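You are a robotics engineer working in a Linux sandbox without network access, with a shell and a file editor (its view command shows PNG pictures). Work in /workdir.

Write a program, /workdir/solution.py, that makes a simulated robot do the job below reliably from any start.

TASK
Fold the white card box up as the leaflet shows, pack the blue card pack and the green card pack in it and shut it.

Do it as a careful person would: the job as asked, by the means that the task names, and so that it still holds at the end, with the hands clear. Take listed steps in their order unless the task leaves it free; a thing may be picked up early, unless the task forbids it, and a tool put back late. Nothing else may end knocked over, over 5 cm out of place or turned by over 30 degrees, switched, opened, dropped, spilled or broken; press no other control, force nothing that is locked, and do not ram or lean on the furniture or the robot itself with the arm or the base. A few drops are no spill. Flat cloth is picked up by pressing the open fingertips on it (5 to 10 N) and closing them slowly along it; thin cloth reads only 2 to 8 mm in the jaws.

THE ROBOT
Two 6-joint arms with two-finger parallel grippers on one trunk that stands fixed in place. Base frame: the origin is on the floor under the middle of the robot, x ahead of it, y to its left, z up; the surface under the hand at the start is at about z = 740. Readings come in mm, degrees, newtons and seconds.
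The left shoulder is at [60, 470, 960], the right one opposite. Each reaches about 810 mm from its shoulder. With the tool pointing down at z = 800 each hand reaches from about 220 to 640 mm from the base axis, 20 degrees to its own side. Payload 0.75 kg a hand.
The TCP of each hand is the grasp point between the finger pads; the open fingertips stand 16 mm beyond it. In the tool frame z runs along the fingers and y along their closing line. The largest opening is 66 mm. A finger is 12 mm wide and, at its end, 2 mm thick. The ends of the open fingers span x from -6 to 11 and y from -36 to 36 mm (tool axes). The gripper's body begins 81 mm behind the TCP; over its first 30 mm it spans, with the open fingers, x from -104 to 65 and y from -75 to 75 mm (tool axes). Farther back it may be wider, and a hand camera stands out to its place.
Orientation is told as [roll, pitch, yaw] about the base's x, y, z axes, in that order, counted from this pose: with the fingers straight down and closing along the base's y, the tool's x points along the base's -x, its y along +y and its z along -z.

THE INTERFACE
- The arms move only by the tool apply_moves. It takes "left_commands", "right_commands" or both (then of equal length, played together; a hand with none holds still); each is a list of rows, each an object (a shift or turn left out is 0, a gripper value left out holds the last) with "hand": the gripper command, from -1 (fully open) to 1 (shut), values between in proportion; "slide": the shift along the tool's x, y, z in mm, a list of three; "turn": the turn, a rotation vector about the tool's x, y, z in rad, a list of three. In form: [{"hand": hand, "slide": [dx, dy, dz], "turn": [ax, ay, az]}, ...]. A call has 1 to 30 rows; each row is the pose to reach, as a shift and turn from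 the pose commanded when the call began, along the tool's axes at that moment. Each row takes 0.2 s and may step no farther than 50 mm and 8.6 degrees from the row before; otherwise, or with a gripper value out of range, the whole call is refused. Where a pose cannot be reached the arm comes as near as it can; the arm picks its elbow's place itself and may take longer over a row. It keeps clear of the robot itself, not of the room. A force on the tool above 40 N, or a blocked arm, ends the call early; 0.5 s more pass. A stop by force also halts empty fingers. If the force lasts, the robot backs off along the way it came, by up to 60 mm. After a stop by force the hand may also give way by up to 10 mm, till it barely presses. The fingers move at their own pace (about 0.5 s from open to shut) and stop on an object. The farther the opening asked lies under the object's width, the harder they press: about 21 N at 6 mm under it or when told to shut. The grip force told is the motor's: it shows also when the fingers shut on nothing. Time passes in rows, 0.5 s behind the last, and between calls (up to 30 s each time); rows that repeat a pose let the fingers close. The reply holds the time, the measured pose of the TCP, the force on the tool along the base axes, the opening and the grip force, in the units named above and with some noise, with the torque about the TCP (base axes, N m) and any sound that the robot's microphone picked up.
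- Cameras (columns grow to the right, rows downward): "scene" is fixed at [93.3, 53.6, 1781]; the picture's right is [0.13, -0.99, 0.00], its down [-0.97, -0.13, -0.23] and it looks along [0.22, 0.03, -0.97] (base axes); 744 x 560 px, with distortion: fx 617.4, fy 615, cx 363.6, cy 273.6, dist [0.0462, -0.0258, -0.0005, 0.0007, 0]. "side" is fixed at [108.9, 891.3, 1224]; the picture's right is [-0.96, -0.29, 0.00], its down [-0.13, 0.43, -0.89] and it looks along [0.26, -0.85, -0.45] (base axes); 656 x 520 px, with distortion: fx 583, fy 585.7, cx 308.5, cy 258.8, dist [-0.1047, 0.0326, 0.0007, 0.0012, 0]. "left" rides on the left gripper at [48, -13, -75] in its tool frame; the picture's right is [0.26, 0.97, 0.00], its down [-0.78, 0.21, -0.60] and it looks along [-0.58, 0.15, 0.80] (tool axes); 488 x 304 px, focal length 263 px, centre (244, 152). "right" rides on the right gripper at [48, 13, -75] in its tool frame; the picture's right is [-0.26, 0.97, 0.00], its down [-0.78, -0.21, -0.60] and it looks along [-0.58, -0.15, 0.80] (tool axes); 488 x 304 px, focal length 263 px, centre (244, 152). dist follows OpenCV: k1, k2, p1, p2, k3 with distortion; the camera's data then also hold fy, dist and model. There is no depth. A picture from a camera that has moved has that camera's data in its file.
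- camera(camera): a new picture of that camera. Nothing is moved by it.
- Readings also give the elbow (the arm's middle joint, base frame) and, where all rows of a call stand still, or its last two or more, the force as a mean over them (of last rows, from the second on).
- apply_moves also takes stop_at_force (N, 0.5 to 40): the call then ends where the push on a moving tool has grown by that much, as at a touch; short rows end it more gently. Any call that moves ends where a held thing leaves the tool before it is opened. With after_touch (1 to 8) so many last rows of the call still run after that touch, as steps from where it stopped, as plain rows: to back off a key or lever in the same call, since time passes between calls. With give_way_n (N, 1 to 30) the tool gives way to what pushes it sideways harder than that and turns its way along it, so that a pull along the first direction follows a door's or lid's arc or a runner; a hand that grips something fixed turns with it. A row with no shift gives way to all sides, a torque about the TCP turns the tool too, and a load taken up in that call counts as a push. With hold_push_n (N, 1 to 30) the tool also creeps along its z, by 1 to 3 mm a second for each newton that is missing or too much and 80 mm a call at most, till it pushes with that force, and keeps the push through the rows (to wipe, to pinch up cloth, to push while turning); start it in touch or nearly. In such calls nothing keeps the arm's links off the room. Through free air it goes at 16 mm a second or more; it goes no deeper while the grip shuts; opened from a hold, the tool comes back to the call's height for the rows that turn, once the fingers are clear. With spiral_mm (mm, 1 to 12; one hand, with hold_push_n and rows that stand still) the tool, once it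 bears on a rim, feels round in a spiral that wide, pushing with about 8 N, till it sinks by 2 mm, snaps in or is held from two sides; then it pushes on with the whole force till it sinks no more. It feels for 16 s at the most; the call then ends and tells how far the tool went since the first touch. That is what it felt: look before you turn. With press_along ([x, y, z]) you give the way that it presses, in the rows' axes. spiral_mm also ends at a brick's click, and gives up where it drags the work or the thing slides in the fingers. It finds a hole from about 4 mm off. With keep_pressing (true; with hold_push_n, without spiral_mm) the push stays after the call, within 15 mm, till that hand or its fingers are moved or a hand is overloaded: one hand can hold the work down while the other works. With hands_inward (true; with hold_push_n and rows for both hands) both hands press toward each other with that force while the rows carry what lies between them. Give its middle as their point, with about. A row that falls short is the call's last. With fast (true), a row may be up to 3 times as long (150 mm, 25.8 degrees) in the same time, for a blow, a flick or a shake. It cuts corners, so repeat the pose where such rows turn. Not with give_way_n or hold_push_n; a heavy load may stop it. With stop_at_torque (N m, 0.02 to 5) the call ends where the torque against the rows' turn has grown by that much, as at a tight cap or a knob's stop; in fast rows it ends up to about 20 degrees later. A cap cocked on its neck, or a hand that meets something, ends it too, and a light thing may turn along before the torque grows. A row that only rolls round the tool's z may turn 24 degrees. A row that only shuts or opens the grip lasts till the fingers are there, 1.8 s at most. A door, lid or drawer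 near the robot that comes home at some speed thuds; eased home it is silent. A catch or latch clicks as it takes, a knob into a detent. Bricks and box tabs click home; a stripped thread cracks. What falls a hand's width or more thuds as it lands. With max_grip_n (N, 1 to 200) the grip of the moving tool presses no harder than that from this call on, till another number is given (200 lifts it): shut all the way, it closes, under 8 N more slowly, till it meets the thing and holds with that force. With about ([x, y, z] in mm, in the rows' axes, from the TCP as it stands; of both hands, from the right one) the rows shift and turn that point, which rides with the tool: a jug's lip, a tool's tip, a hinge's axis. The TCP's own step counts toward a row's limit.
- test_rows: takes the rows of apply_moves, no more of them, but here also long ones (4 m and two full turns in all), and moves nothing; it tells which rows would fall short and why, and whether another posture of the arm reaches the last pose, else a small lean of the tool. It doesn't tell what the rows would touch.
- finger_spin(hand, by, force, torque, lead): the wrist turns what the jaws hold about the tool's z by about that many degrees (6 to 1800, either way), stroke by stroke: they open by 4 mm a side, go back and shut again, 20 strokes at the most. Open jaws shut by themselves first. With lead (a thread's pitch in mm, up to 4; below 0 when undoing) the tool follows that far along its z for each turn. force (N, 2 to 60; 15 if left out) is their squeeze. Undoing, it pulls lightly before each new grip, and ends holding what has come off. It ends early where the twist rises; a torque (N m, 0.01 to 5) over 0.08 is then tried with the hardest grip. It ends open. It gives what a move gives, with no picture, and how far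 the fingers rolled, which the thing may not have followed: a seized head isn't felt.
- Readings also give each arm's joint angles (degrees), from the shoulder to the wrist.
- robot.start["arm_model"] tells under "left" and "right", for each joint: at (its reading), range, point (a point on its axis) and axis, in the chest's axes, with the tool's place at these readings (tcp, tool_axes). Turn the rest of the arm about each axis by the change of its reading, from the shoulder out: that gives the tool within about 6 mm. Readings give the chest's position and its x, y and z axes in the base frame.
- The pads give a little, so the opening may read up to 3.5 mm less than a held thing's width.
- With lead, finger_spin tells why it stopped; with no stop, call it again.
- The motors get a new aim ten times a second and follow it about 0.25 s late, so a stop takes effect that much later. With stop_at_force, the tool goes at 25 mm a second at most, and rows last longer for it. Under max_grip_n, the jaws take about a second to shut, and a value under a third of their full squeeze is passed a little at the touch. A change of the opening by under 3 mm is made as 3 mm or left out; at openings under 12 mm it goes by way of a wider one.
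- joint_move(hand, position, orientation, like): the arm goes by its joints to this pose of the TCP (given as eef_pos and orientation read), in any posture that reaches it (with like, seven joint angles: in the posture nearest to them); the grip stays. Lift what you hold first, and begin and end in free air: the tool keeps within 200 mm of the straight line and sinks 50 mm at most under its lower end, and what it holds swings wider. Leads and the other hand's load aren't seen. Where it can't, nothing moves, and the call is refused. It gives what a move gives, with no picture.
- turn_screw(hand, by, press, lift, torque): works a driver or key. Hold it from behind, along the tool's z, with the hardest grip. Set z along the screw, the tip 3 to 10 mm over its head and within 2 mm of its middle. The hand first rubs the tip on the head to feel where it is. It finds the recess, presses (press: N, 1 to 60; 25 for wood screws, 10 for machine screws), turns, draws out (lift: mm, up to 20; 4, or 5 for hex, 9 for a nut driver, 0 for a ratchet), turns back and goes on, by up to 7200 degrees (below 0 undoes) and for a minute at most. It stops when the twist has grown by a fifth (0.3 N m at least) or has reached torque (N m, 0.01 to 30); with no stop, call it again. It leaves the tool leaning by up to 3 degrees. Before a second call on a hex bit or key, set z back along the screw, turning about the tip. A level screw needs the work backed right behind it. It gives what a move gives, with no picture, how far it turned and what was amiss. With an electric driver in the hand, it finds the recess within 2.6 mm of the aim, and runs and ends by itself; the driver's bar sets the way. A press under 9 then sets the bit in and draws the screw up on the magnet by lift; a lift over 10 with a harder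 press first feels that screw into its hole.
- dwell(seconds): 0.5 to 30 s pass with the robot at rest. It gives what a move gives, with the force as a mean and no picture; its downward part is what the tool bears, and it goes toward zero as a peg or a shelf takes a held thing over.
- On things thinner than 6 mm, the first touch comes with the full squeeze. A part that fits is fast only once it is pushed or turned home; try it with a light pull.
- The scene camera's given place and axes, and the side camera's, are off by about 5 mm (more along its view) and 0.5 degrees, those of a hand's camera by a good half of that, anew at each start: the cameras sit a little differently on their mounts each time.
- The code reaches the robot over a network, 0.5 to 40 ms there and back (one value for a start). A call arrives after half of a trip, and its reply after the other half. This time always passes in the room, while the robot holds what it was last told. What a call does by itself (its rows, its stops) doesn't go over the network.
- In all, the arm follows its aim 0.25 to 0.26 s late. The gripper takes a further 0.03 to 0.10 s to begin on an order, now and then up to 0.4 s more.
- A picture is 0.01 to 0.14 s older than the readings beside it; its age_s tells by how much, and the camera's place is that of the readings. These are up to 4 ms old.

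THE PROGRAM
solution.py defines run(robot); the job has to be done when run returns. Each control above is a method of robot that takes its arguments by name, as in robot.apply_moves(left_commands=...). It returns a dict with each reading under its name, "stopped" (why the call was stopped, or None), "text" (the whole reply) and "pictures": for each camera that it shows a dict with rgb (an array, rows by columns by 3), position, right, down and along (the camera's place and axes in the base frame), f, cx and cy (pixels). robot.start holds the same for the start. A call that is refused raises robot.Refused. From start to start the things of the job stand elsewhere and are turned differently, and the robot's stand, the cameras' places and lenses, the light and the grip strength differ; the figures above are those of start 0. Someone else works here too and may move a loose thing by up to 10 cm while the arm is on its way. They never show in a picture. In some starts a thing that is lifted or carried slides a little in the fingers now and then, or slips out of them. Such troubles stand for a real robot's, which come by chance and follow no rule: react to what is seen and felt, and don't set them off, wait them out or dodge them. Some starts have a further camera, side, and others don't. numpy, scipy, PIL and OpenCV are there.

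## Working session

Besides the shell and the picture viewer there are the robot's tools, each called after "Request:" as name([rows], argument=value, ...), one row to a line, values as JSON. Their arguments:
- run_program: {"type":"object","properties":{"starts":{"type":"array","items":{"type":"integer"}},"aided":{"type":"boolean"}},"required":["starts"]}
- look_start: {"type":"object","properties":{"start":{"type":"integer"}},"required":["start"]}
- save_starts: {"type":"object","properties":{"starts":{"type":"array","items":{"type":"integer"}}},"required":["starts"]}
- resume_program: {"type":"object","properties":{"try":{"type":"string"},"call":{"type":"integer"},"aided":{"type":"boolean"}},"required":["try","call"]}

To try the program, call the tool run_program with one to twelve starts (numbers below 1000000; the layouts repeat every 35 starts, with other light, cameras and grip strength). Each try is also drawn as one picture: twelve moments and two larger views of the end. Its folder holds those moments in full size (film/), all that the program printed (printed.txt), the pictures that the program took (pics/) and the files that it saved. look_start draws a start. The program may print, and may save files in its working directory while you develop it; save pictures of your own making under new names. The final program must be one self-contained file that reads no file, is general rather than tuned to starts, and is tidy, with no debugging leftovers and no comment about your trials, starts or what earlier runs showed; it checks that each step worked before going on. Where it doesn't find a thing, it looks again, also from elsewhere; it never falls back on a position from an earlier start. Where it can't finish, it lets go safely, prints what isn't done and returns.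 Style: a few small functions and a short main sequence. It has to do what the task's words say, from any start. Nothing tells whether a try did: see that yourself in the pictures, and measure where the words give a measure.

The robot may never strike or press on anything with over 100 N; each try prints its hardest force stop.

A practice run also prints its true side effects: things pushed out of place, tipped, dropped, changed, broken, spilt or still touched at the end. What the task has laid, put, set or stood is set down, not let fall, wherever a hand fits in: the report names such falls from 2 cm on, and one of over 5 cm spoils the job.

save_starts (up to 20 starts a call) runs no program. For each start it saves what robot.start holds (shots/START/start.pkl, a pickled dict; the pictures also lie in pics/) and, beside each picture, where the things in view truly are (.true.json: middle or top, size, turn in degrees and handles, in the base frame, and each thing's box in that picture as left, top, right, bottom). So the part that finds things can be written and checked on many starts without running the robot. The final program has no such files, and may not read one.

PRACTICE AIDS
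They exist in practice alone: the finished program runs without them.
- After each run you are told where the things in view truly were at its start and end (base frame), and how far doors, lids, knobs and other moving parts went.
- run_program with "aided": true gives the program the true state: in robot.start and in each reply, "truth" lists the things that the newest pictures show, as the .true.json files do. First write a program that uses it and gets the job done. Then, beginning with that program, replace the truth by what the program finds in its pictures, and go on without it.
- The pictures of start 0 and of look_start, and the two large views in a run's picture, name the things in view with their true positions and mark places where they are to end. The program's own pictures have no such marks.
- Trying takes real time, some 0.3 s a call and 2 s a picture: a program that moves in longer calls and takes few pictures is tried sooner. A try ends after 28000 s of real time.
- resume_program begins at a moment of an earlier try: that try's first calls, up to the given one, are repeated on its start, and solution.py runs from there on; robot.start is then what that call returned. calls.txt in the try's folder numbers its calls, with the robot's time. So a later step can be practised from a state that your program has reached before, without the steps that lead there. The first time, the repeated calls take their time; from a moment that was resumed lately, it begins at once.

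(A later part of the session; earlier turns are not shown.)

```bash
cd /workdir && sed -n 1,520p solution.py
```

```text
"""Fold up the mailer box, put both card packs in it and shut it."""
import re
from contextlib import suppress
from functools import partial

import cv2
import numpy as np
from scipy.ndimage import map_coordinates
from scipy.optimize import least_squares
from scipy.spatial.transform import Rotation

TABLE_Z = 740.0
DOWN = np.diag([-1.0, 1.0, -1.0])  # the tool's axes at orientation zero
TIP = np.array([3.0, 0.0, 16.0])  # middle of the fingertips, from the TCP in tool axes
WRIST = np.array([-3.0, 0.0, -216.0])  # from the fingertips
REACH = 575.0  # the farthest that the wrist is asked to be from its shoulder
OPEN = 66.0
JOINT_STIFFNESS = np.array([65, 280, 230, 80, 100, 20]) * 1e3  # N mm per radian
JOINT_SAG = np.radians([0, 0.24, 0.17, 0.62, 0.44, 0]) / 100  # for each mm of the hand's lever
JOINT_DRAG = np.radians([0.1, 0.66, 0.37, 0.1, 0.14, 0.14])  # how far friction keeps a joint behind its aim


class Failed(Exception):
    """A step could not be done."""


# ---------------------------------------------------------------- poses

def pose(position=(0, 0, 0), rotation=np.eye(3)):
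    result = np.eye(4)
    result[:3, :3], result[:3, 3] = rotation, position
    return result


def rotation(axes, *degrees):
    return Rotation.from_euler(axes, degrees if len(axes) > 1 else degrees[0], degrees=True).as_matrix()


def turn_of(matrix):
    return cv2.Rodrigues(np.ascontiguousarray(matrix[:3, :3]))[0].ravel()


def turned(vector):
    return cv2.Rodrigues(np.array(vector, float))[0]


def apply(frame, points):
    return np.asarray(points, float) @ frame[:3, :3].T + frame[:3, 3]


def on_table(x, y, yaw):
    return pose((x, y, TABLE_Z), rotation("z", yaw))


def tool(x, y, z, heading, tilt=0.0, spin=0.0, finger=0.0):
    """Fingertip pose: tilted from straight down so as to point toward heading, then spun.

    At spin 0 the fingers close across the heading. finger is the working point's place on the closing line.
    """
    axes = rotation("ZYZ", heading, -tilt, spin) @ DOWN
    return pose((x, y, z), axes) @ pose((0, -finger, 0))


def between(a, b, share):
    turn = turn_of(a[:3, :3].T @ b[:3, :3])
    return pose(a[:3, 3] + share * (b[:3, 3] - a[:3, 3]), a[:3, :3] @ turned(share * turn))


# ---------------------------------------------------------------- arms

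class Arm:
    """One arm's kinematics. True joint angles are the read ones plus `zero`."""

    def __init__(self, name, start):
        model = start["arm_model"][name]
        self.name = name
        self.used = [i for i, axis in enumerate(model["axis"]) if any(axis)]
        self.at = np.radians(model["at"])[self.used]
        self.limits = np.radians(model["range"])[self.used].T
        self.points = np.add(model["point"], start["chest position"])[self.used]
        self.axes = np.array(model["axis"])[self.used]
        tool_axes = Rotation.from_matrix(np.transpose(model["tool_axes"])).as_matrix()
        self.home = pose(np.add(model["tcp"], start["chest position"]), tool_axes) @ pose(TIP)
        self.zero, self.opening = np.zeros(6), OPEN
        self.read(start)
        self.restart()

    def forward(self, joints):
        """The fingertip pose and its Jacobian."""
        frame, points, axes = np.eye(4), [], []
        for point, axis, angle in zip(self.points, self.axes, joints - self.at):
            points.append(apply(frame, point))
            axes.append(frame[:3, :3] @ axis)
            turn = turned(axis * angle)
            frame = frame @ pose(point - turn @ point, turn)
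        frame = frame @ self.home
        return frame, np.hstack([np.cross(axes, frame[:3, 3] - points), axes]).T

    def inverse(self, goal, joints):
        weight = np.array([1, 1, 1, 100, 100, 100])
        for _ in range(60):
            frame, jacobian = self.forward(joints)
            error = weight * np.r_[goal[:3, 3] - frame[:3, 3], turn_of(goal[:3, :3] @ frame[:3, :3].T)]
            if np.abs(error).max() < 0.02:
                break
            jacobian = jacobian * weight[:, None]
            step = np.linalg.solve(jacobian.T @ jacobian + (4 + error @ error) * np.eye(6), jacobian.T @ error)
            joints = np.clip(joints + step, *self.limits)
        return joints

    def read(self, reply):
        axes = rotation("xyz", *reply[self.name + "_orientation"]) @ DOWN
        self.told = pose(reply[self.name + "_eef_pos"], axes) @ pose(TIP)
        self.readings = list(reply[self.name + "_joint angles"])
        self.joints = self.inverse(self.told, np.radians(self.readings)[self.used])
        self.width = reply[self.name + "_width"]
        self.force = np.array(reply.get(self.name + "_mean force", reply[self.name + "_contact_force"]))

    @property
    def pose(self):
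        return self.forward(self.joints + self.zero)[0]

    @property
    def miss(self):
        """Where the fingertips are, from their goal."""
        return (self.pose - self.goal)[:3, 3]

    def restart(self):
        """Take the place where the arm stands as its goal and as what it was last told."""
        self.goal, self.goal_joints = self.pose, self.joints + self.zero
        self.command = self.told
        self.drag, self.trim, self.push = np.zeros(6), np.zeros(6), np.zeros(3)

    def command_for(self, goal, push):
        """What to ask of the soft joints so that the fingertips come to goal and press with push."""
        joints = self.inverse(goal, self.goal_joints)
        self.drag = np.clip(self.drag + 3 * (joints - self.goal_joints), -JOINT_DRAG, JOINT_DRAG)
        self.goal, self.goal_joints, self.push = goal, joints, push
        jacobian = self.forward(joints)[1]
        levers = np.cross(jacobian[3:].T, 140 * goal[:3, 2])[:, 2] - jacobian[2]
        friction = self.drag * (1, levers[1] / 400, 1, 1, 1, 1)
        lag = jacobian[:3].T @ push / JOINT_STIFFNESS - JOINT_SAG * levers + friction
        return self.forward(joints - self.zero + lag + self.trim)[0]

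    def steps_along(self, plan, moments):
        """The (command, opening) for each moment, given as (leg, share), of a plan of (goal, push, opening)."""
        self.goal_joints = self.inverse(self.goal, self.joints + self.zero)
        steps, command = [], self.command
        for leg, share in moments:
            goals, *others = zip(*plan[leg:leg + 2])
            push, opening = [a + share * (b - a) for a, b in others]
            wanted = self.command_for(between(*goals, share), push)
            command = between(command, wanted, 1 / max(1, stride(command, wanted)))
            steps.append((command, opening))
        return steps

    def row(self, command, opening):
        span = pose(TIP) @ np.linalg.inv(self.command) @ command @ pose(-TIP)
        return {"hand": float(1 - 2 * opening / OPEN), "slide": span[:3, 3].tolist(),
                "turn": Rotation.from_matrix(span[:3, :3]).as_rotvec().tolist()}

    def stretch(self, goal):
        """How far the wrist is from the shoulder at this goal."""
        return np.linalg.norm(apply(goal, WRIST) - self.points[1])


def stride(start, end):
    """The way from one pose to another, in parts of the longest row that the robot takes."""
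    span = np.linalg.inv(start) @ end
    return max(np.linalg.norm(span[:3, 3]) / 47, np.linalg.norm(turn_of(span)) / 0.145)


def rows_needed(start, end, speed):
    """How many rows it takes from one (goal, push, opening) to the next."""
    way, push = np.linalg.norm((end[0] - start[0])[:3, 3]), np.linalg.norm(end[1] - start[1])
    return 1 + int(max(way / (0.2 * speed), 1.3 * stride(start[0], end[0]) + push / 5))


class Rig:
    """Both arms and the cameras. Goals are true fingertip poses in the base frame."""

    def __init__(self, robot):
        self.robot = robot
        self.left, self.right = self.arms = Arm("left", robot.start), Arm("right", robot.start)
        self.cameras = {name: Camera(getattr(self, name, None)) for name in robot.start["pictures"]}
        self.views, self.clicks, self.adrift = [], 0, True

    def read(self, reply):
        for arm in self.arms:
            arm.read(reply)
        self.clicks += "".join(re.findall(r"heard:.*", reply["text"])).count("click")

    def wait(self, seconds):
        self.read(self.robot.dwell(seconds=seconds))

    def look(self, name):
        return View(self.robot.camera(camera=name)["pictures"][name], self.cameras[name])

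    def move(self, paths, speed=150.0, widths=None, pushes=None, rest=1, **options):
        """Lead the arms in step through their goals; an opening and a push may be given for each goal."""
        widths, pushes = widths or {}, pushes or {}
        legs = max([np.size(path) // 16 for path in paths.values()], default=1)
        plans = {arm: [(arm.goal, arm.push, arm.opening),
                       *zip(np.broadcast_to(paths.get(arm, arm.goal), (legs, 4, 4)),
                            np.broadcast_to(pushes.get(arm, arm.push), (legs, 3)),
                            np.broadcast_to(widths.get(arm, arm.opening), legs))]
                 for arm in self.arms if arm in {*paths, *widths, *pushes}}
        counts = [max(rows_needed(*plan[leg:leg + 2], speed) for plan in plans.values()) for leg in range(legs)]
        moments = [(leg, (row + 1) / count) for leg, count in enumerate(counts) for row in range(count)]
        steps = {arm: arm.steps_along(plan, moments + moments[-1:] * rest) for arm, plan in plans.items()}
        for first in range(0, len(moments) + rest, 30):
            self.send({arm: rows[first:first + 30] for arm, rows in steps.items()}, options)

    def send(self, steps, options):
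        reply = self.robot.apply_moves(
            **{arm.name + "_commands": [arm.row(*step) for step in rows] for arm, rows in steps.items()}, **options)
        self.read(reply)
        self.views = []
        for arm, rows in steps.items():
            arm.command, arm.opening = rows[-1]
        short = "out of reach" in reply["text"]
        self.adrift |= short or bool(reply["stopped"])
        emptied = re.search(r"row (\d+).*left the tool", reply["stopped"] or "")
        if emptied:  # card that folds between the fingers gives this stop too; callers check what they hold
            steps = {arm: steps.get(arm, [(arm.command, arm.opening)] * len(rows))[max(int(emptied[1]) - 2, 0):]
                     for arm in self.arms}
            for arm in self.arms:
                arm.command = arm.told
            self.send(steps, options)
        elif reply["stopped"] or short and any(stride(arm.told, arm.command) > 1 for arm in steps):
            for arm in self.arms:
                arm.restart()
            raise Failed(reply["stopped"] or "a pose is out of reach")

    def anchor(self):
        """After a stop, what the robot takes as its command is known only roughly: give it anew, in free air."""
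        for arm in self.arms if self.adrift else ():
            tcp = arm.command @ pose(-TIP, DOWN)
            angles = Rotation.from_matrix(tcp[:3, :3]).as_euler("xyz", degrees=True)
            self.read(self.robot.joint_move(
                hand=arm.name, position=tcp[:3, 3].tolist(), orientation=angles.tolist(), like=arm.readings))
        self.adrift = False

    def settle(self, *arms, within=2.0):
        """In free air, take out what is left between the fingertips and their goals."""
        for _ in range(4):
            astray = [arm for arm in arms if np.linalg.norm(arm.miss) > within]
            if not astray:
                return
            for arm in astray:
                error = arm.goal_joints - arm.joints - arm.zero
                slack = np.clip(arm.drag + 4 * error, -JOINT_DRAG, JOINT_DRAG) - arm.drag
                arm.drag, arm.trim = arm.drag + slack, np.clip(arm.trim + 0.8 * (error - slack / 4), -0.03, 0.03)
            self.move({arm: arm.goal for arm in astray})


# ---------------------------------------------------------------- the box
# Box frame: origin under the middle of the floor, y toward the lid, x toward the far side, z up.

CARD = 2.7
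PACK = (85, 55, 17)


def mirrored(half):
    return half + [(-x, y) for x, y in reversed(half)]


def box_panels():
    """name: (parent, a point on the crease, the crease's axis, outline as it lies flat)"""
    panels = {
        "floor": (None, (0, 0), (0, 0), mirrored([(86.4, -74.1), (86.4, 74.1)])),
        "front": ("floor", (0, -74.1), (-1, 0), mirrored([(87.7, -132.1), (87.7, -74.1)])),
        "rim": ("front", (0, -132.1), (-1, 0), mirrored([(83.4, -138.9), (83.4, -132.1)])),
        "inner": ("rim", (0, -138.9), (-1, 0), mirrored(
            [(29.5, -194.3), (33, -197.3), (62.5, -197.3), (66, -194.3), (81, -194.3), (83.4, -138.9)])),
        "back": ("floor", (0, 74.1), (1, 0), mirrored([(86.4, 74.1), (86.4, 132.1)])),
        "lid": ("back", (0, 132.1), (1, 0), mirrored([(82, 132.1), (82, 270.1)])),
        "flap": ("lid", (0, 270.1), (1, 0), mirrored([(76.5, 270.1), (65, 319.3)])),
    }
    wall = np.array([(86.4, -70.6), (144.4, -70.6), (144.4, 70.6), (86.4, 70.6)])
    ear = np.array([(89.5, 70.6), (142.3, 70.6), (142.3, 110), (131.5, 130), (89.5, 130)])
    wing = np.array([(82, 139), (91, 140.5), (100, 146), (110, 156.5), (121.5, 173.5), (131, 192.5),
                     (131, 243), (82, 262.5)])
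    for name, side in (("far", 1), ("near", -1)):
        panels[name + " side"] = ("floor", (86.4 * side, 0), (0, -side), (wall * (side, 1))[::side])
        panels[name + " wing"] = ("lid", (82 * side, 0), (0, -side), (wing * (side, 1))[::side])
        for word, end in (("back", 1), ("front", -1)):
            outline = (ear * (side, end))[::side * end]
            panels[f"{name} {word} ear"] = (name + " side", (0, 70.6 * end), (end, 0), outline)
    return panels


PANELS = box_panels()


def inside(outline, points):
    """Which of the 2-D points lie within the outline."""
    a = np.asarray(outline, float)
    b = np.roll(a, -1, axis=0)
    x, y = points[..., 0, None], points[..., 1, None]
    crossing = a[:, 0] + (y - a[:, 1]) * (b[:, 0] - a[:, 0]) / (b[:, 1] - a[:, 1] + 1e-9)
    return (((a[:, 1] > y) != (b[:, 1] > y)) & (x < crossing)).sum(-1) % 2 == 1


def on_blank(points):
    return np.any([inside(panel[3], points) for panel in PANELS.values()], axis=0)


def cut_edges(outline):
    """Points along a panel's cut edges, and the outward direction at each."""
    points, outward = [], []
    for a, b in zip(np.array(outline), np.roll(outline, -1, axis=0)):
        length = np.linalg.norm(b - a)
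        along = (b - a) / length
        for distance in np.arange(4, length - 3, 4):
            points.append(a + distance * along)
            outward.append((along[1], -along[0]))
    points, outward = np.pad(points, ((0, 0), (0, 1))), np.pad(outward, ((0, 0), (0, 1)))
    cut = ~on_blank(points + 0.5 * outward)
    return points[cut], outward[cut]


def flat_marks():
    """What shows of the flat blank: its rim, and the slits and slots as dark lines."""
    points, outward = map(np.concatenate, zip(*[cut_edges(panel[3]) for panel in PANELS.values()]))
    rim = ~on_blank(points + 5 * outward)
    lines = [(side * x, -67, 0, 0, 1, 0) for side in (1, -1) for x in range(32, 64, 3)]
    lines += [(side * x, end * y, 0, 1, 0, 0) for side in (1, -1) for x, end in ((88.6, -1), (88, 1))
              for y in range(77, 128, 3)]
    marks = np.r_[np.c_[points, outward][rim], lines]
    return marks[:, :3] + (0, 0, CARD), marks[:, 3:], np.arange(len(marks)) >= rim.sum()


def finger_marks():
    """Points on the open fingertips' outline as a hand camera sees it, and the outline's direction there."""
    lines = [((-3.3, 33, 0), (3.4, 33, 0), 1, np.linspace(0.15, 0.85, 5)),
             ((4.9, 34.2, 0), (10.3, 45.2, -26), 1, np.linspace(0.15, 1, 12)),
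             ((-4.8, 33, 0), (-13.7, 35.3, -26), -1, np.linspace(0.15, 1, 12))]
    points = np.array([a + share * np.subtract(b, a) for a, b, _, shares in lines for share in shares])
    along = np.array([np.subtract(b, a) * sign / 10 for a, b, sign, shares in lines for _ in shares])
    return np.r_[points, points * (1, -1, 1)], np.r_[along, along * (-1, 1, -1)]


# ---------------------------------------------------------------- pictures

class Camera:
    """What is learnt of a camera: how it sits on its mount, how it shows white card, where it sees other white."""

    def __init__(self, arm):
        self.arm, self.mount, self.white, self.backdrop = arm, np.zeros(6), None, False


class View:
    """A picture with the true place of its camera."""

    def __init__(self, picture, camera):
        self.camera, self.arm = camera, camera.arm
        self.rgb = cv2.GaussianBlur(np.asarray(picture["rgb"], np.float32), (0, 0), 0.8)
        brightest = self.rgb[self.rgb[..., 2] >= np.percentile(self.rgb[..., 2], 95)]
        self.white = np.median(brightest, axis=0) if camera.white is None else camera.white
        self.focal = np.array([picture["f"], picture.get("fy", picture["f"])])
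        self.centre = np.array([picture["cx"], picture["cy"]]) - 0.5
        self.distortion = picture.get("dist", np.zeros(5))
        self.given = pose(picture["position"], np.transpose([picture[key] for key in ("right", "down", "along")]))
        if self.arm:
            self.joints, self.given = self.arm.joints, np.linalg.inv(self.arm.told) @ self.given
        self.place()

    def place(self):
        self.carrier = self.arm.forward(self.joints + self.arm.zero)[0] if self.arm else np.eye(4)
        self.frame = self.carrier @ self.given @ pose(self.camera.mount[:3], turned(self.camera.mount[3:]))

    def project(self, points):
        local = (points - self.frame[:3, 3]) @ self.frame[:3, :3]
        x, y = np.moveaxis(np.clip(local[..., :2] / np.maximum(local[..., 2:], 1e-3), -3, 3), -1, 0)
        k1, k2, p1, p2, k3 = self.distortion
        r = np.minimum(x * x + y * y, 1.2)
        gain = 1 + r * (k1 + r * (k2 + r * k3))
        return self.centre + self.focal * np.stack([x * gain + 2 * p1 * x * y + p2 * (r + 2 * x * x),
                                                    y * gain + 2 * p2 * x * y + p1 * (r + 2 * y * y)], -1)

    def across(self, points, along):
        """Where points on an edge show, and the unit direction across that edge in the picture."""
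        pixels = self.project(points)
        normals = (self.project(points + along) - pixels)[:, ::-1] * (1, -1)
        return pixels, normals / (np.linalg.norm(normals, axis=1, keepdims=True) + 1e-9)

    def from_above(self, image, xs, ys, z):
        """The image laid on a level grid: rows go with xs, columns with ys."""
        grid = np.stack(np.meshgrid(xs, ys, [z], indexing="ij"), -1)[:, :, 0]
        return cv2.remap(image, self.project(grid).astype(np.float32), None, cv2.INTER_LINEAR)

    def robot_mask(self):
        red = self.rgb[..., 0]
        dark = np.uint8((red < 0.4 * np.percentile(red, 95)) & (red < 1.6 * self.rgb[..., 2] + 15))
        return cv2.dilate(cv2.morphologyEx(dark, cv2.MORPH_OPEN, np.ones((9, 9))), np.ones((7, 7)))

    def channels(self):
        """Red, green and blue, each 1 on white card."""
        return np.moveaxis((self.rgb + 4) / (self.white + 4), -1, 0)

    def card_or_table(self, dimmest=0.45):
        """+1 where the picture shows white card, -1 where it shows the wooden table, 0 elsewhere."""
        red, green, blue = self.channels()
        tint = np.log(red / blue)
        white = (np.abs(tint) < 0.28) & (blue > dimmest)
        return np.float32(white > self.camera.backdrop) - np.float32((red > 0.27) & (tint > 0.33) & (red > green))

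    def coloured(self, colour):
        """1 where the picture shows the colour of this pack, glare or no glare."""
        red, green, blue = self.channels()
        own, other = (blue, green) if colour == "blue" else (green, blue)
        return np.float32((own - red > 0.09) & (own - other > 0.45 * (own - red)))


def sample(image, pixels, outside=np.nan):
    return map_coordinates(image, [pixels[..., 1], pixels[..., 0]], np.float32, order=1, cval=outside)


def best_match(seen, xs, ys, shape, yaws):
    """Where on a level grid a shape fits best, as (x, y, yaw), and how well, 1 at the most."""
    middle, matches = len(shape) // 2, []
    for yaw in yaws:
        template = cv2.warpAffine(shape, cv2.getRotationMatrix2D((middle, middle), float(yaw), 1), shape.shape)
        _, score, _, (column, row) = cv2.minMaxLoc(cv2.matchTemplate(seen, template, cv2.TM_CCORR))
        matches.append((score / np.abs(shape).sum(), xs[row + middle], ys[column + middle], yaw))
    return np.array(max(matches)[1:]), max(matches)[0]


def find_blank(views):
    """The flat blank's place (x, y, yaw), by matching its shape on the table."""
    xs, ys, span = np.arange(-240, 1000, 4.0), np.arange(-640, 860, 4.0), np.arange(-360, 361, 4.0)
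    seen = np.sum([view.from_above(view.card_or_table(), xs, ys, TABLE_Z + CARD) for view in views], axis=0)
    shape = np.float32(on_blank(np.stack(np.meshgrid(span, span, indexing="ij"), -1)))
    shape = 2 * shape - cv2.dilate(shape, np.ones((11, 11))) - 0.8 * cv2.erode(shape, np.ones((11, 11)))
    place, match = best_match(np.clip(seen, -1, 1), xs, ys, shape, range(-180, 180, 2))
    return fit_blank(views, place) if match > 0.3 else None


def find_pack(views, colour, height=PACK[2]):
    """The place (x, y, yaw) of a pack whose top is at this height: first by its colour, then by its outline."""
    def footprint(step, margin=0):
        span = np.abs(np.arange(-60, 61, step))
        return np.float32(np.outer(span < PACK[0] / 2 + margin, span < PACK[1] / 2 + margin))

    def seen(images):
        return [view.from_above(image, xs, ys, TABLE_Z + height) for view, image in zip(views, images)]

    colours = [view.coloured(colour) for view in views]
    xs, ys = np.arange(120, 710, 4.0), np.arange(-600, 760, 4.0)
    shape = 2 * footprint(4) - footprint(4, 8)
    (x, y, _), match = best_match(np.max(seen(colours), 0), xs, ys, shape, range(0, 180, 15))
    if match < 0.12:
        return None
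    xs, ys = x + np.arange(-90, 91, 1.0), y + np.arange(-90, 91, 1.0)
    outlined = [mask + np.minimum(view.card_or_table(), 0) for view, mask in zip(views, colours)]
    return best_match(np.sum(seen(outlined), 0), xs, ys, 2 * footprint(1) - footprint(1, 6), np.arange(0, 180, 1.5))[0]


def match_blank(view, place, reach):
    """Pair marks of the flat blank with the edges near them: (box points, pixels, normals)."""
    points, outward, is_line = FLAT_MARKS
    frame = on_table(*place)
    world, outward = apply(frame, points), outward @ frame[:3, :3].T
    pixels, normals = view.across(world, np.cross(outward, (0, 0, 1)))
    shifts = np.arange(-reach, reach + 0.1, 0.25)
    wide = 1.5 + 2.5 * np.abs(np.sum((view.project(world + outward) - pixels) * normals, 1, keepdims=True))
    blue = view.rgb[..., 2] / np.percentile(view.rgb[..., 2], 95)

    def level(offset, image=blue):
        return sample(image, pixels[:, None] + normals[:, None] * (shifts + offset)[..., None])

    line = np.minimum(level(-wide), level(wide)) - (level(-wide / 3) + level(0 * wide) + level(wide / 3)) / 3
    score = np.where(is_line[:, None], line, level(-np.ones((1, 1))) - level(np.ones((1, 1))))
    score = np.nan_to_num(score) * (level(0 * wide, view.robot_mask()) == 0)
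    found = score.max(1) > 0.12
    return points[found], (pixels + normals * shifts[score.argmax(1), None])[found], normals[found]


def match_fingers(view, reach):
    """Pair the open fingertips' outline with the edges near it: (tool points, pixels, normals)."""
    points, along = finger_marks()
    pixels, normals = view.across(apply(view.carrier, points), along @ view.carrier[:3, :3].T)
    shifts = np.arange(-reach, reach, 0.1)
    spots = pixels[:, None] + normals[:, None] * shifts[:, None]
    red = np.sqrt(view.rgb[..., 0] + 10)
    score = np.nan_to_num(sample(red, spots + normals[:, None]) - sample(red, spots - normals[:, None]))
    score *= sample(red, spots - 3 * normals[:, None]) < 0.65 * red.max()
    found = score.max(1) > 1
    return points[found], (pixels + normals * shifts[score.argmax(1), None])[found], normals[found]


def misfit(view, frame, match):
    points, pixels, normals = match
    return np.sum((view.project(apply(frame, points)) - pixels) * normals, axis=1)


def fit_blank(views, place):
    """Refine the flat blank's place with the cameras taken as they are."""
    for reach in (10, 5, 3):
        matches = [match_blank(view, place, reach) for view in views]
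        place = least_squares(
            lambda x: np.concatenate([misfit(v, on_table(*x), m) for v, m in zip(views, matches)] + [(x - place) / 50]),
            place, loss="cauchy", f_scale=reach / 4).x
    return place


def fit_rig(rig, views, place):
    """Fit joint zeros, camera mounts and the blank's place to views of the flat blank.

    Gives that place and the share of the marks that agree in the worst hand view.
    """
    spread = np.array([[0.03, 0.02, 0.02, 0.05, 0.05, 0.05]] * 2 + [
        [3, 3, 3, 0.005, 0.005, 0.005] if camera.arm else [6, 6, 10, 0.01, 0.01, 0.01]
        for camera in rig.cameras.values()])

    def install(x):
        rig.left.zero, rig.right.zero, *mounts = x[3:].reshape(-1, 6) * spread
        for camera, mount in zip(rig.cameras.values(), mounts):
            camera.mount = mount
```

```bash
cd /workdir && sed -n 521,1000p solution.py
```

```text
        for view in views:
            view.place()
        return place + x[:3]

    def errors(x):
        frame = on_table(*install(x))
        parts = [misfit(view, frame, match) for view, match in zip(views, blank)]
        parts += [misfit(view, view.carrier, match) for view, match in fingers]
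        parts = np.concatenate(parts)
        return np.r_[np.sign(parts) * np.sqrt(np.log1p((parts * 6 / reach) ** 2)), x[:3] / 10, 2 * x[3:]]

    x = np.zeros(3 + spread.size)
    for reach in (45, 35, 25, 18, 12, 7, 4, 3):
        now = install(x)
        blank = [match_blank(view, now, reach if view.arm else min(reach, 10)) for view in views]
        fingers = [(view, match_fingers(view, min(reach, 22))) for view in views if view.arm]
        x = least_squares(errors, x, max_nfev=8).x
    frame = on_table(*install(x))
    agree = [np.sum(np.abs(misfit(v, frame, m)) < 1.5) / (len(m[0]) + 10) for v, m in zip(views, blank) if v.arm]
    for arm in rig.arms:
        arm.goal = arm.pose
    return install(x), min(agree)


FLAT_MARKS = flat_marks()


# ---------------------------------------------------------------- following the box

def cut_lines(name):
    """A panel's cut edges, or the floor's slots, as pairs of end points."""
    if name == "floor":
        return np.array([[(side * 31, -67), (side * 64, -67)] for side in (1, -1)])
    corners = np.array(PANELS[name][3])
    lines = np.stack([corners, np.roll(corners, -1, axis=0)], 1)
    outward = (lines[:, 1] - lines[:, 0])[:, ::-1] * (1, -1)
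    return lines[~on_blank(lines.mean(1) + outward / 200)]


SHAPES = {name: np.insert(np.r_[panel[3], cut_lines(name).reshape(-1, 2)], 2, CARD / 2, axis=1)
          for name, panel in PANELS.items()}
TRAY = {"front": 90.1, "rim": 93, "inner": 87, "far side": 90, "near side": 90,
        "far front ear": 90, "near front ear": 90}  # the angles that the locked front wall keeps


class Box:
    """Where the box stands (x, y, yaw) and how far each panel is folded, in degrees."""

    def __init__(self, place):
        self.state = dict(zip(("x", "y", "yaw"), place)) | dict.fromkeys(PANELS, 0.0)

    @property
    def place(self):
        return np.array([self.state[key] for key in ("x", "y", "yaw")])

    @property
    def frame(self):
        return on_table(*self.place)

    def local(self, place):
        return apply(np.linalg.inv(self.frame), (*place[:2], TABLE_Z))[:2]

    def height_under(self, place):
        """How high the floor or the open lid is at this place; 0 beside them."""
        x, y = self.local(place)
        return (CARD + max(0, y - 74) * np.sin(np.radians(self.state["back"]))) * (abs(x) < 86 and -74 < y < 270)


def panel_shapes(state):
    """For each panel its corners, followed by the ends of its cut lines, in the base frame."""
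    frames = {None: on_table(state["x"], state["y"], state["yaw"])}
    for name, (parent, point, axis, _) in PANELS.items():
        point, turn = np.array([*point, CARD / 2]), turned(np.multiply((*axis, 0), np.radians(state[name])))
        frames[name] = frames[parent] @ pose(point - turn @ point, turn)
    return {name: apply(frames[name], shape) for name, shape in SHAPES.items()}


class Evidence:
    """What one picture says, pixel by pixel, for the inside of the card, for its outside and for its cut edges."""

    def __init__(self, view):
        self.view, self.card = view, view.card_or_table(dimmest=0.3)
        slope = np.hypot(*np.gradient(np.log(view.channels()[2] + 0.1)))
        edge = np.maximum(self.card, 0) + 5 * np.tanh(10 * cv2.GaussianBlur(slope, (0, 0), 0.8)) - 2
        outside = np.maximum(self.card, -0.2)  # lit from the table, it may take on the table's colour
        self.gains = self.card, outside, edge

    def drawing(self, shapes):
        """The box as this camera would see it, its parts numbered like the gains, and the window that it fills."""
        pixels = self.view.project(np.concatenate(list(shapes.values())))
        low = np.clip(pixels.min(0) - 12, 0, np.array(self.card.shape[::-1]) - 1).astype(int)
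        window = np.s_[low[1]:max(int(pixels[:, 1].max()) + 12, 1), low[0]:max(int(pixels[:, 0].max()) + 12, 1)]
        pixels = dict(zip(shapes, np.split(np.int32(16 * (pixels - low)), np.cumsum([*map(len, shapes.values())]))))
        middles = {name: shape[:len(PANELS[name][3])].mean(0) for name, shape in shapes.items()}
        image = np.zeros(self.card[window].shape, np.uint8)
        for name in sorted(shapes, key=lambda name: (
                middles[name][2] > TABLE_Z + 22, -np.linalg.norm(middles[name] - self.view.frame[:3, 3]))):
            outline, cuts = np.split(pixels[name], [len(PANELS[name][3])])
            cv2.fillPoly(image, [outline], 2 if cv2.contourArea(outline, oriented=True) > 0 else 1, shift=4)
            cv2.polylines(image, list(cuts.reshape(-1, 2, 2)), False, 3, shift=4)
        return image, window

    def score(self, shapes):
        image, window = self.drawing(shapes)
        return sum(gain[window][image == part].sum() for part, gain in enumerate(self.gains, 1))


def backdrop(view, box):
    """Where the view shows neither the table nor the box."""
    image, window = Evidence(view).drawing(panel_shapes(box.state))
    surface = view.card_or_table()
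    other = surface >= 0
    other[window] &= cv2.dilate(np.uint8((image > 0) & (surface[window] > 0)), np.ones((9, 9))) == 0
    return other


def relocated(picture, state):
    """The state, slid to where its outline matches the picture best."""
    image, window = picture.drawing(panel_shapes(state))
    shape = np.float32(image > 0)
    region = np.pad(picture.card, 110)[window[0].start:, window[1].start:][:len(image) + 220, :image.shape[1] + 220]
    shift = cv2.minMaxLoc(cv2.matchTemplate(region, 2 * shape - cv2.dilate(shape, np.ones((15, 15))), cv2.TM_CCORR))[3]
    pixels = picture.view.project(np.eye(3, k=-1) + (state["x"], state["y"], TABLE_Z))
    x, y = np.linalg.solve((pixels[1:] - pixels[0]).T, np.subtract(shift, 110))
    return state | {"x": state["x"] + x, "y": state["y"] + y}


def refined(state, steps, merit):
    """Nudge the state by these steps for as long as that makes it better."""
    best = merit(state)
    for size in (2, 2, 1, 1, 0.5, 0.25):
        for key, step in [*steps.items(), *((key, -step) for key, step in steps.items())]:
            while (score := merit(trial := state | {key: state[key] + size * step})) > best:
                state, best = trial, score
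    return state


def fit_box(views, before, expected):
    """The state that explains the views best, for a box last seen as before and since folded toward expected."""
    evidence, hoped = [Evidence(view) for view in views], before | expected
    weights = [1] + [0.5] * len(views[1:])
    rigid = TRAY if before["front"] == TRAY["front"] else ()
    steps = {"x": 1, "y": 1, "yaw": 0.4} | {name: 2 for name in PANELS if hoped[name] and name not in rigid}

    def merit(state):
        if not all(-3 <= state[name] <= 96 for name in PANELS):
            return -np.inf
        shapes = panel_shapes(state)
        surprise = sum(np.log1p(((state[name] - hoped[name]) / 6) ** 2) for name in PANELS)
        return np.dot(weights, [picture.score(shapes) for picture in evidence]) - 12 * surprise

    def located(share):
        guess = {key: before[key] + share * (hoped[key] - before[key]) for key in before}
        yaws = guess["yaw"] + np.arange(-30, 31, 3)
        return max((relocated(evidence[0], guess | {"yaw": yaw}) for yaw in yaws), key=merit)

    def fitted(state):
        for name in [name for name in expected if name in steps]:
            state = max([state] + [state | {name: angle} for angle in range(0, 97, 3)], key=merit)
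        return refined(state, steps, merit)

    guesses = [refined(located(1), steps, merit)]
    if expected:
        guesses.append(fitted(max(map(located, (0, 0.5, 0.75, 1.25)), key=merit)))
    state = max(map(fitted, guesses), key=merit)
    area = np.dot(weights, [np.count_nonzero(picture.drawing(panel_shapes(state))[0]) for picture in evidence])
    return state if merit(state) > 0.4 * area else None


# ---------------------------------------------------------------- moving about

def shifted(goal, x=0.0, y=0.0, z=0.0):
    return pose((x, y, z)) @ goal


def lowered(goal, z, opening=OPEN):
    """The goal at that height at which the fingertips' lowest corner is z above the table."""
    return shifted(goal, z=TABLE_Z + z + 4.9 * abs(goal[2, 0]) + opening / 2 * abs(goal[2, 1]) - goal[2, 3])


def raised(goal, height):
    return shifted(goal, z=max(0, TABLE_Z + height - goal[2, 3]))


def facing(arm):
    """The heading from this arm's side toward the other."""
    return -90 if arm.name == "left" else 90


def lift_off(rig, *arms, height=85):
    rig.move({arm: [arm.goal, raised(arm.goal, height)] for arm in arms}, 120, pushes={arm: (0, 0, 0) for arm in arms})


def travel(rig, goals, height=85, widths=None):
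    """Go to the goals over the top of the box."""
    for arm in goals:
        arm.trim = np.zeros(6)
    paths = {arm: [raised(arm.goal, height), raised(goal, height), goal] for arm, goal in goals.items()}
    rig.move(paths, widths=widths)


def park(rig, *arms):
    goals = {rig.left: tool(380, 520, 930, -60), rig.right: tool(380, -470, 930, 60)}
    arms = arms or rig.arms
    for arm in arms:
        arm.trim = np.zeros(6)
    rig.move({arm: [arm.goal, raised(arm.goal, 90), goals[arm]] for arm in arms}, 180,
             pushes={arm: (0, 0, 0) for arm in arms})


# ---------------------------------------------------------------- looking

def overview(rig):
    """What the fixed cameras see with the hands out of the way."""
    if not rig.views:
        park(rig)
        rig.anchor()
        rig.views = [rig.look(name) for name in ("scene", "side") if name in rig.cameras]
    return rig.views


def hand_views(rig, postures, middle=0.0):
    """What each hand's camera sees from these postures, mirrored for the two hands about y = middle."""
    views = []
    for arm, side in ((rig.left, -1), (rig.right, 1)):
        for x, y, z, heading, tilt, spin in postures:
            goal = tool(x, middle - side * y, TABLE_Z + z, side * heading, tilt, side * spin)
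            rig.move({arm: goal}, 200, widths={arm: OPEN}, rest=3)
            views.append(rig.look(arm.name))
        park(rig, arm)
    return views


def search(rig, thing, find):
    """Find a thing with the fixed cameras or, failing that, with the hands' cameras from all along the table."""
    found = find(overview(rig))
    if found is None:
        close = hand_views(rig, [(330, 430, 220, 10, -10, 0), (330, 140, 260, 30, -10, 0)])
        found = find(overview(rig) + close)
    if found is None:
        raise Failed(f"{thing} is not to be seen")
    return found


def observe(rig, box, expected=None):
    box.state = search(rig, "the box", lambda views: fit_box(views, box.state, expected or {}))


def table_edge(rig):
    """The x of the table's near edge, or of the robot's body where that hides it."""
    view, xs = overview(rig)[0], np.arange(150, 330, 2.0)
    share = np.mean(view.from_above(view.card_or_table(), xs, np.arange(-450, 550, 5.0), TABLE_Z) < 0, axis=1)
    return xs[np.argmax(share > 0.5 * np.median(share[-30:]))]


def find_box(rig):
    """Find the flat blank, look at it from many postures, and fit the arms and cameras to what is seen."""
    postures = [(340, 150, 110, 60, 20, 20), (360, 100, 90, 80, 5, -60), (340, 130, 130, 85, -15, 0),
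                (350, 110, 80, 70, 25, 80), (330, 190, 70, 90, 35, 0), (340, 60, 120, 60, 10, 130)]
    for _ in range(3):
        place = search(rig, "the flat box", find_blank)
        views = hand_views(rig, postures, place[1] / 2) + overview(rig)
        if np.abs(search(rig, "the flat box", find_blank) - place).max() > 3:
            continue
        place, agreement = fit_rig(rig, views, place)
        if agreement > 0.5:
            box = Box(place)
            for camera in rig.cameras.values():
                camera.white = np.median([view.white for view in views if view.camera is camera], axis=0)
            for view in overview(rig):
                view.camera.backdrop = backdrop(view, box)
            return box
    raise Failed("the cameras do not agree on where the flat box lies")


# ---------------------------------------------------------------- folding

HOME = (358, -10, 0)
SIDES = {1: "far", -1: "near"}


def aim(arm, frame, x, y, tilt):
    """A fingertip pose on the card, tilted toward the arm's side by at least this much and enough to reach."""
    while arm.stretch(frame @ tool(x, y, 0, facing(arm), tilt)) > REACH and tilt < 42:
        tilt += 2
    return lowered(frame @ tool(x, y, 0, facing(arm), tilt), CARD)


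def press_down(rig, goals, force, opening=OPEN):
    """Set the fingertips on the card and bear down on it."""
    travel(rig, {arm: shifted(goal, z=12) for arm, goal in goals.items()}, widths={arm: opening for arm in goals})
    rig.move({arm: [goal, goal] for arm, goal in goals.items()}, 30,
             pushes={arm: [(0, 0, -2), (0, 0, -force)] for arm in goals})


def hold(rig, box, arm, x, y, tilt=30, opening=OPEN):
    press_down(rig, {arm: aim(arm, box.frame, x, y, tilt)}, 18, opening)


def drag(rig, paths, force, friction, opening=OPEN):
    """Bear down at the start of each path and draw what lies under the fingertips along it."""
    def push(path):
        way = (path[-1] - path[0])[:2, 3]
        way /= np.linalg.norm(way) + 2
        return np.r_[force * friction * way, 7 * min(way[0], 0) - force]  # joint friction lightens a hand that draws in

    press_down(rig, {arm: path[0] for arm, path in paths.items()}, force, opening)
    rig.move(paths, 50, pushes={arm: push(path) for arm, path in paths.items()}, rest=2)


def bring_box(rig, box, place, shift):
    """Shift the box until it is seen to stand at this place."""
    for _ in range(5):
        if (np.abs(box.place - place) < (7, 18, 4)).all():
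            return
        shift(rig, box, place)
        observe(rig, box)
    raise Failed("the box does not come to its place")


def slide(rig, box, place):
    """Slide the box over the table, with both hands bearing on it well clear of the robot's body."""
    def awkwardness(spot):
        return max(75, *(abs(apply(frame, (*spot, 0))[0] - 380) for frame in (box.frame, on_table(*place))))

    def hand(arm, y):
        on_ears = [(x, 110 * np.sign(y)) for x in (50, -50, 80, -80) if box.state["far side"] < 10]
        spot = apply(box.frame, (*min([(0, y), (25, y), (-25, y)] + on_ears, key=awkwardness), 0))
        return aim(arm, on_table(*spot[:2], 15 * np.sign(y)), 0, 0, 8)

    hands = {rig.left: hand(rig.left, 105), rig.right: hand(rig.right, -150)}
    moves = [on_table(*stop) @ np.linalg.inv(box.frame) for stop in np.linspace(box.place, place, 6)]
    drag(rig, {arm: [move @ start for move in moves] for arm, start in hands.items()}, 14, 0.46)


class Crease:
    """A crease that lies on the table, with the hand that works on the panel beyond it."""

    def __init__(self, box, arm, x, y, outward, width, heading, tilt):
        self.arm, self.width = arm, width
        self.frame = box.frame @ pose((x, y, CARD / 2), rotation("z", outward))
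        self.posture = pose(rotation=rotation("y", 7)) @ tool(0, 0, 0, heading - outward, tilt)

    def hand(self, radius, angle):
        """The pose that puts the lowest corner of the outer fingertip on this place round the crease."""
        goal = self.frame @ pose(rotation("y", -angle) @ (radius, 0, 0)) @ self.posture
        return shifted(goal @ pose((0, -np.sign(self.posture[0, 1]) * OPEN / 2, 0)), z=4.9 * abs(goal[2, 0]))

    def force(self, angle, inward, onward):
        """A push toward the crease and onward round it."""
        return self.frame[:3, :3] @ rotation("y", -angle) @ (-inward, 0, onward)


def meet_edge(rig, crease):
    """Slide a fingertip over the table up to the panel's edge, more lightly if it digs in."""
    arm, weight = crease.arm, 3.3
    beside, nearer, against = [lowered(crease.hand(crease.width + gap, 0), -1) for gap in (6.5, 3, 0)]
    travel(rig, {arm: shifted(beside, z=14)}, widths={arm: OPEN})
    rig.settle(arm, within=3)
    rig.move({arm: [beside, nearer]}, 25, pushes={arm: [(0, 0, -2), crease.force(0, 2.7, -2.7)]})
    for _ in range(2):
        weight -= np.clip((arm.force[2] - 13) / 2, 0, 2.5)
        rig.move({arm: against}, 15, pushes={arm: crease.force(0, 5, -weight)})


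def pry_up(rig, crease, holder):
    """Raise a flat panel: thrust a fingertip against its edge, and carry the edge up by friction."""
    arm, weight = crease.arm, holder.push
    meet_edge(rig, crease)
    for angles in ([0], [7, 14, 21], [30, 41, 52]):
        lifts = np.interp(angles, (0, 7, 21, 60), (-3, 1.5, 4, 3))
        forces = np.array([crease.force(a, 14 * (1 - a / 250), lift) for a, lift in zip(angles, lifts)])
        rig.move({arm: [shifted(crease.hand(crease.width, a), z=-1.5) for a in angles]}, 15, rest=2,
                 pushes={arm: forces, holder: weight - forces * (0.8, 0.8, 0)})
    rig.wait(4)
    rig.move({arm: [arm.goal, shifted(arm.goal, z=25)]}, 60, pushes={arm: (0, 0, 0), holder: weight})


def fold_over(rig, crease, holder, top):
    """Push a raised panel over to this angle, and keep it there while the crease sets."""
    arm, weight, radius = crease.arm, holder.push, crease.width - 14
    travel(rig, {arm: crease.hand(crease.width + 4, 7)}, widths={arm: OPEN})
    for angles in ([35, 55, 75], np.linspace(95, top, 4)):
        forces = np.array([crease.force(a, 0, a / 27) for a in angles])
        rig.move({arm: [crease.hand(radius - 8 * (a < 90), a) for a in angles]}, 30, rest=2,
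                 pushes={arm: forces, holder: weight - forces * (0.8, 0.8, 0)})
    rig.wait(10)
    rig.move({arm: [crease.hand(radius, a) for a in np.linspace(top, 70, 4)]}, 50,
             pushes={arm: (0, 0, 0), holder: weight})
    lift_off(rig, arm)


def raise_side(rig, box, side):
    left, right = rig.arms

    def crease(y):
        return Crease(box, right, 86.4 * side, y, 90 - 90 * side, 58, 90, 28)

    ahead = np.clip(table_edge(rig) + 137, 354, 382)  # the prying finger needs the table under it
    bring_box(rig, box, (318, -10, 0) if side > 0 else (ahead, -10, 26), slide)
    hold(rig, box, left, -30 * side, -30, opening=40)
    pry_up(rig, crease(-60), left)
    lift_off(rig, left)
    hold(rig, box, left, -30 * side, 55, opening=40)
    fold_over(rig, crease(-45), left, 141)


def fold_ear(rig, box, side, end, start=0):
    """Sweep an ear round with a fingertip low down, where it does not bend the side wall."""
    arm = rig.left if end > 0 else rig.right
    flip = np.array([side, end, 1])

    def hand(angle, opening):
        radius = np.interp(angle, (30, 85, 110, 150), (46, 40, 39, 46))
        height = np.interp(angle, (30, 85, 163), (13, 25, 12))
        spot = flip * ((86.4, 70.6, height) + rotation("z", angle) @ (2 + 4 * np.sin(np.radians(angle)), radius, 0))
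        lean = rotation("y", -side * np.interp(angle, (85, 145), (0, 24)))
        return box.frame @ pose(spot, lean) @ tool(0, 0, 0, facing(arm), 26, finger=side * end * opening / 2)

    def sweep(*angles, effort=1 / 28):
        openings = np.interp(angles, (0, 30, 85, 110), (50, 30, 30, 0))
        pushes = [box.frame[:3, :3] @ (flip * (rotation("z", angle) @ (-effort * angle, 0, 0))) for angle in angles]
        rig.move({arm: list(map(hand, angles, openings))}, 45, widths={arm: openings}, pushes={arm: pushes})

    travel(rig, {arm: hand(start - 48, 63)}, widths={arm: 63})
    sweep(*[angle for angle in (0, 30, 60, 85) if angle >= start])
    if np.linalg.norm(arm.miss) > 13:
        raise Failed("the ear has caught on something")
    sweep(110, 135, 163 if side > 0 else 155)
    sweep(130, 110, effort=1 / 70)
    rig.wait(7)
    rig.move({arm: hand(70, 14)}, widths={arm: 14}, pushes={arm: (0, 0, 0)})
    lift_off(rig, arm)


def fold_ears(rig, box, end):
    bring_box(rig, box, HOME, slide)
    if end > 0:
        hold(rig, box, rig.right, 0, -55, 38)
    else:
        hold(rig, box, rig.left, 0, 57, 38, 0)
    for side, name in SIDES.items():
        if box.state[f"{name} {'back' if end > 0 else 'front'} ear"] < 75:
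            fold_ear(rig, box, side, end)


def hold_rim(rig, box, force):
    press_down(rig, {rig.right: box.frame @ tool(0, -56, 61, 90, 55)}, force)


def square_ears(rig, box):
    """Fold the back ears in again, so that they leave room for the back wall."""
    hold_rim(rig, box, 23)
    for side in (1, -1):
        fold_ear(rig, box, side, 1, 60)


def take_side(rig, box, arm, side=1):
    """Pinch a side wall, which sets it upright. Gives the hand's pose in the box's frame."""
    grip = tool(86.4 * side, -facing(arm) / 9, 32, facing(arm), 25)
    travel(rig, {arm: box.frame @ grip}, widths={arm: 60})
    rig.move({}, widths={arm: 0}, rest=3)
    return grip


def let_go(rig, arm):
    rig.move({arm: [arm.goal] * 2}, widths={arm: [arm.opening, 56]}, pushes={arm: (0, 0, 0)}, rest=3, max_grip_n=200)


def get_under(rig, box, arm, x, edge, depth=14):
    """Lift the box by its far side and set it down with this edge on the arm's fingers. The other hand holds on."""
    holder = rig.left if arm is rig.right else rig.right
    grip = take_side(rig, box, holder)
    before, under = [box.frame @ tool(x, edge + np.sign(edge) * gap, 9, facing(arm), 52) for gap in (20, -depth)]
    travel(rig, {arm: before}, widths={arm: 24})
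    rig.move({holder: box.frame @ pose((-110, 0, 0), rotation("y", -14)) @ shifted(grip, x=110)}, 40, rest=2)
    rig.move({arm: under}, 50)
    rig.move({holder: [box.frame @ grip] * 2}, 40, pushes={holder: [(0, 0, 0), (0, 0, -16)]}, rest=2)
```

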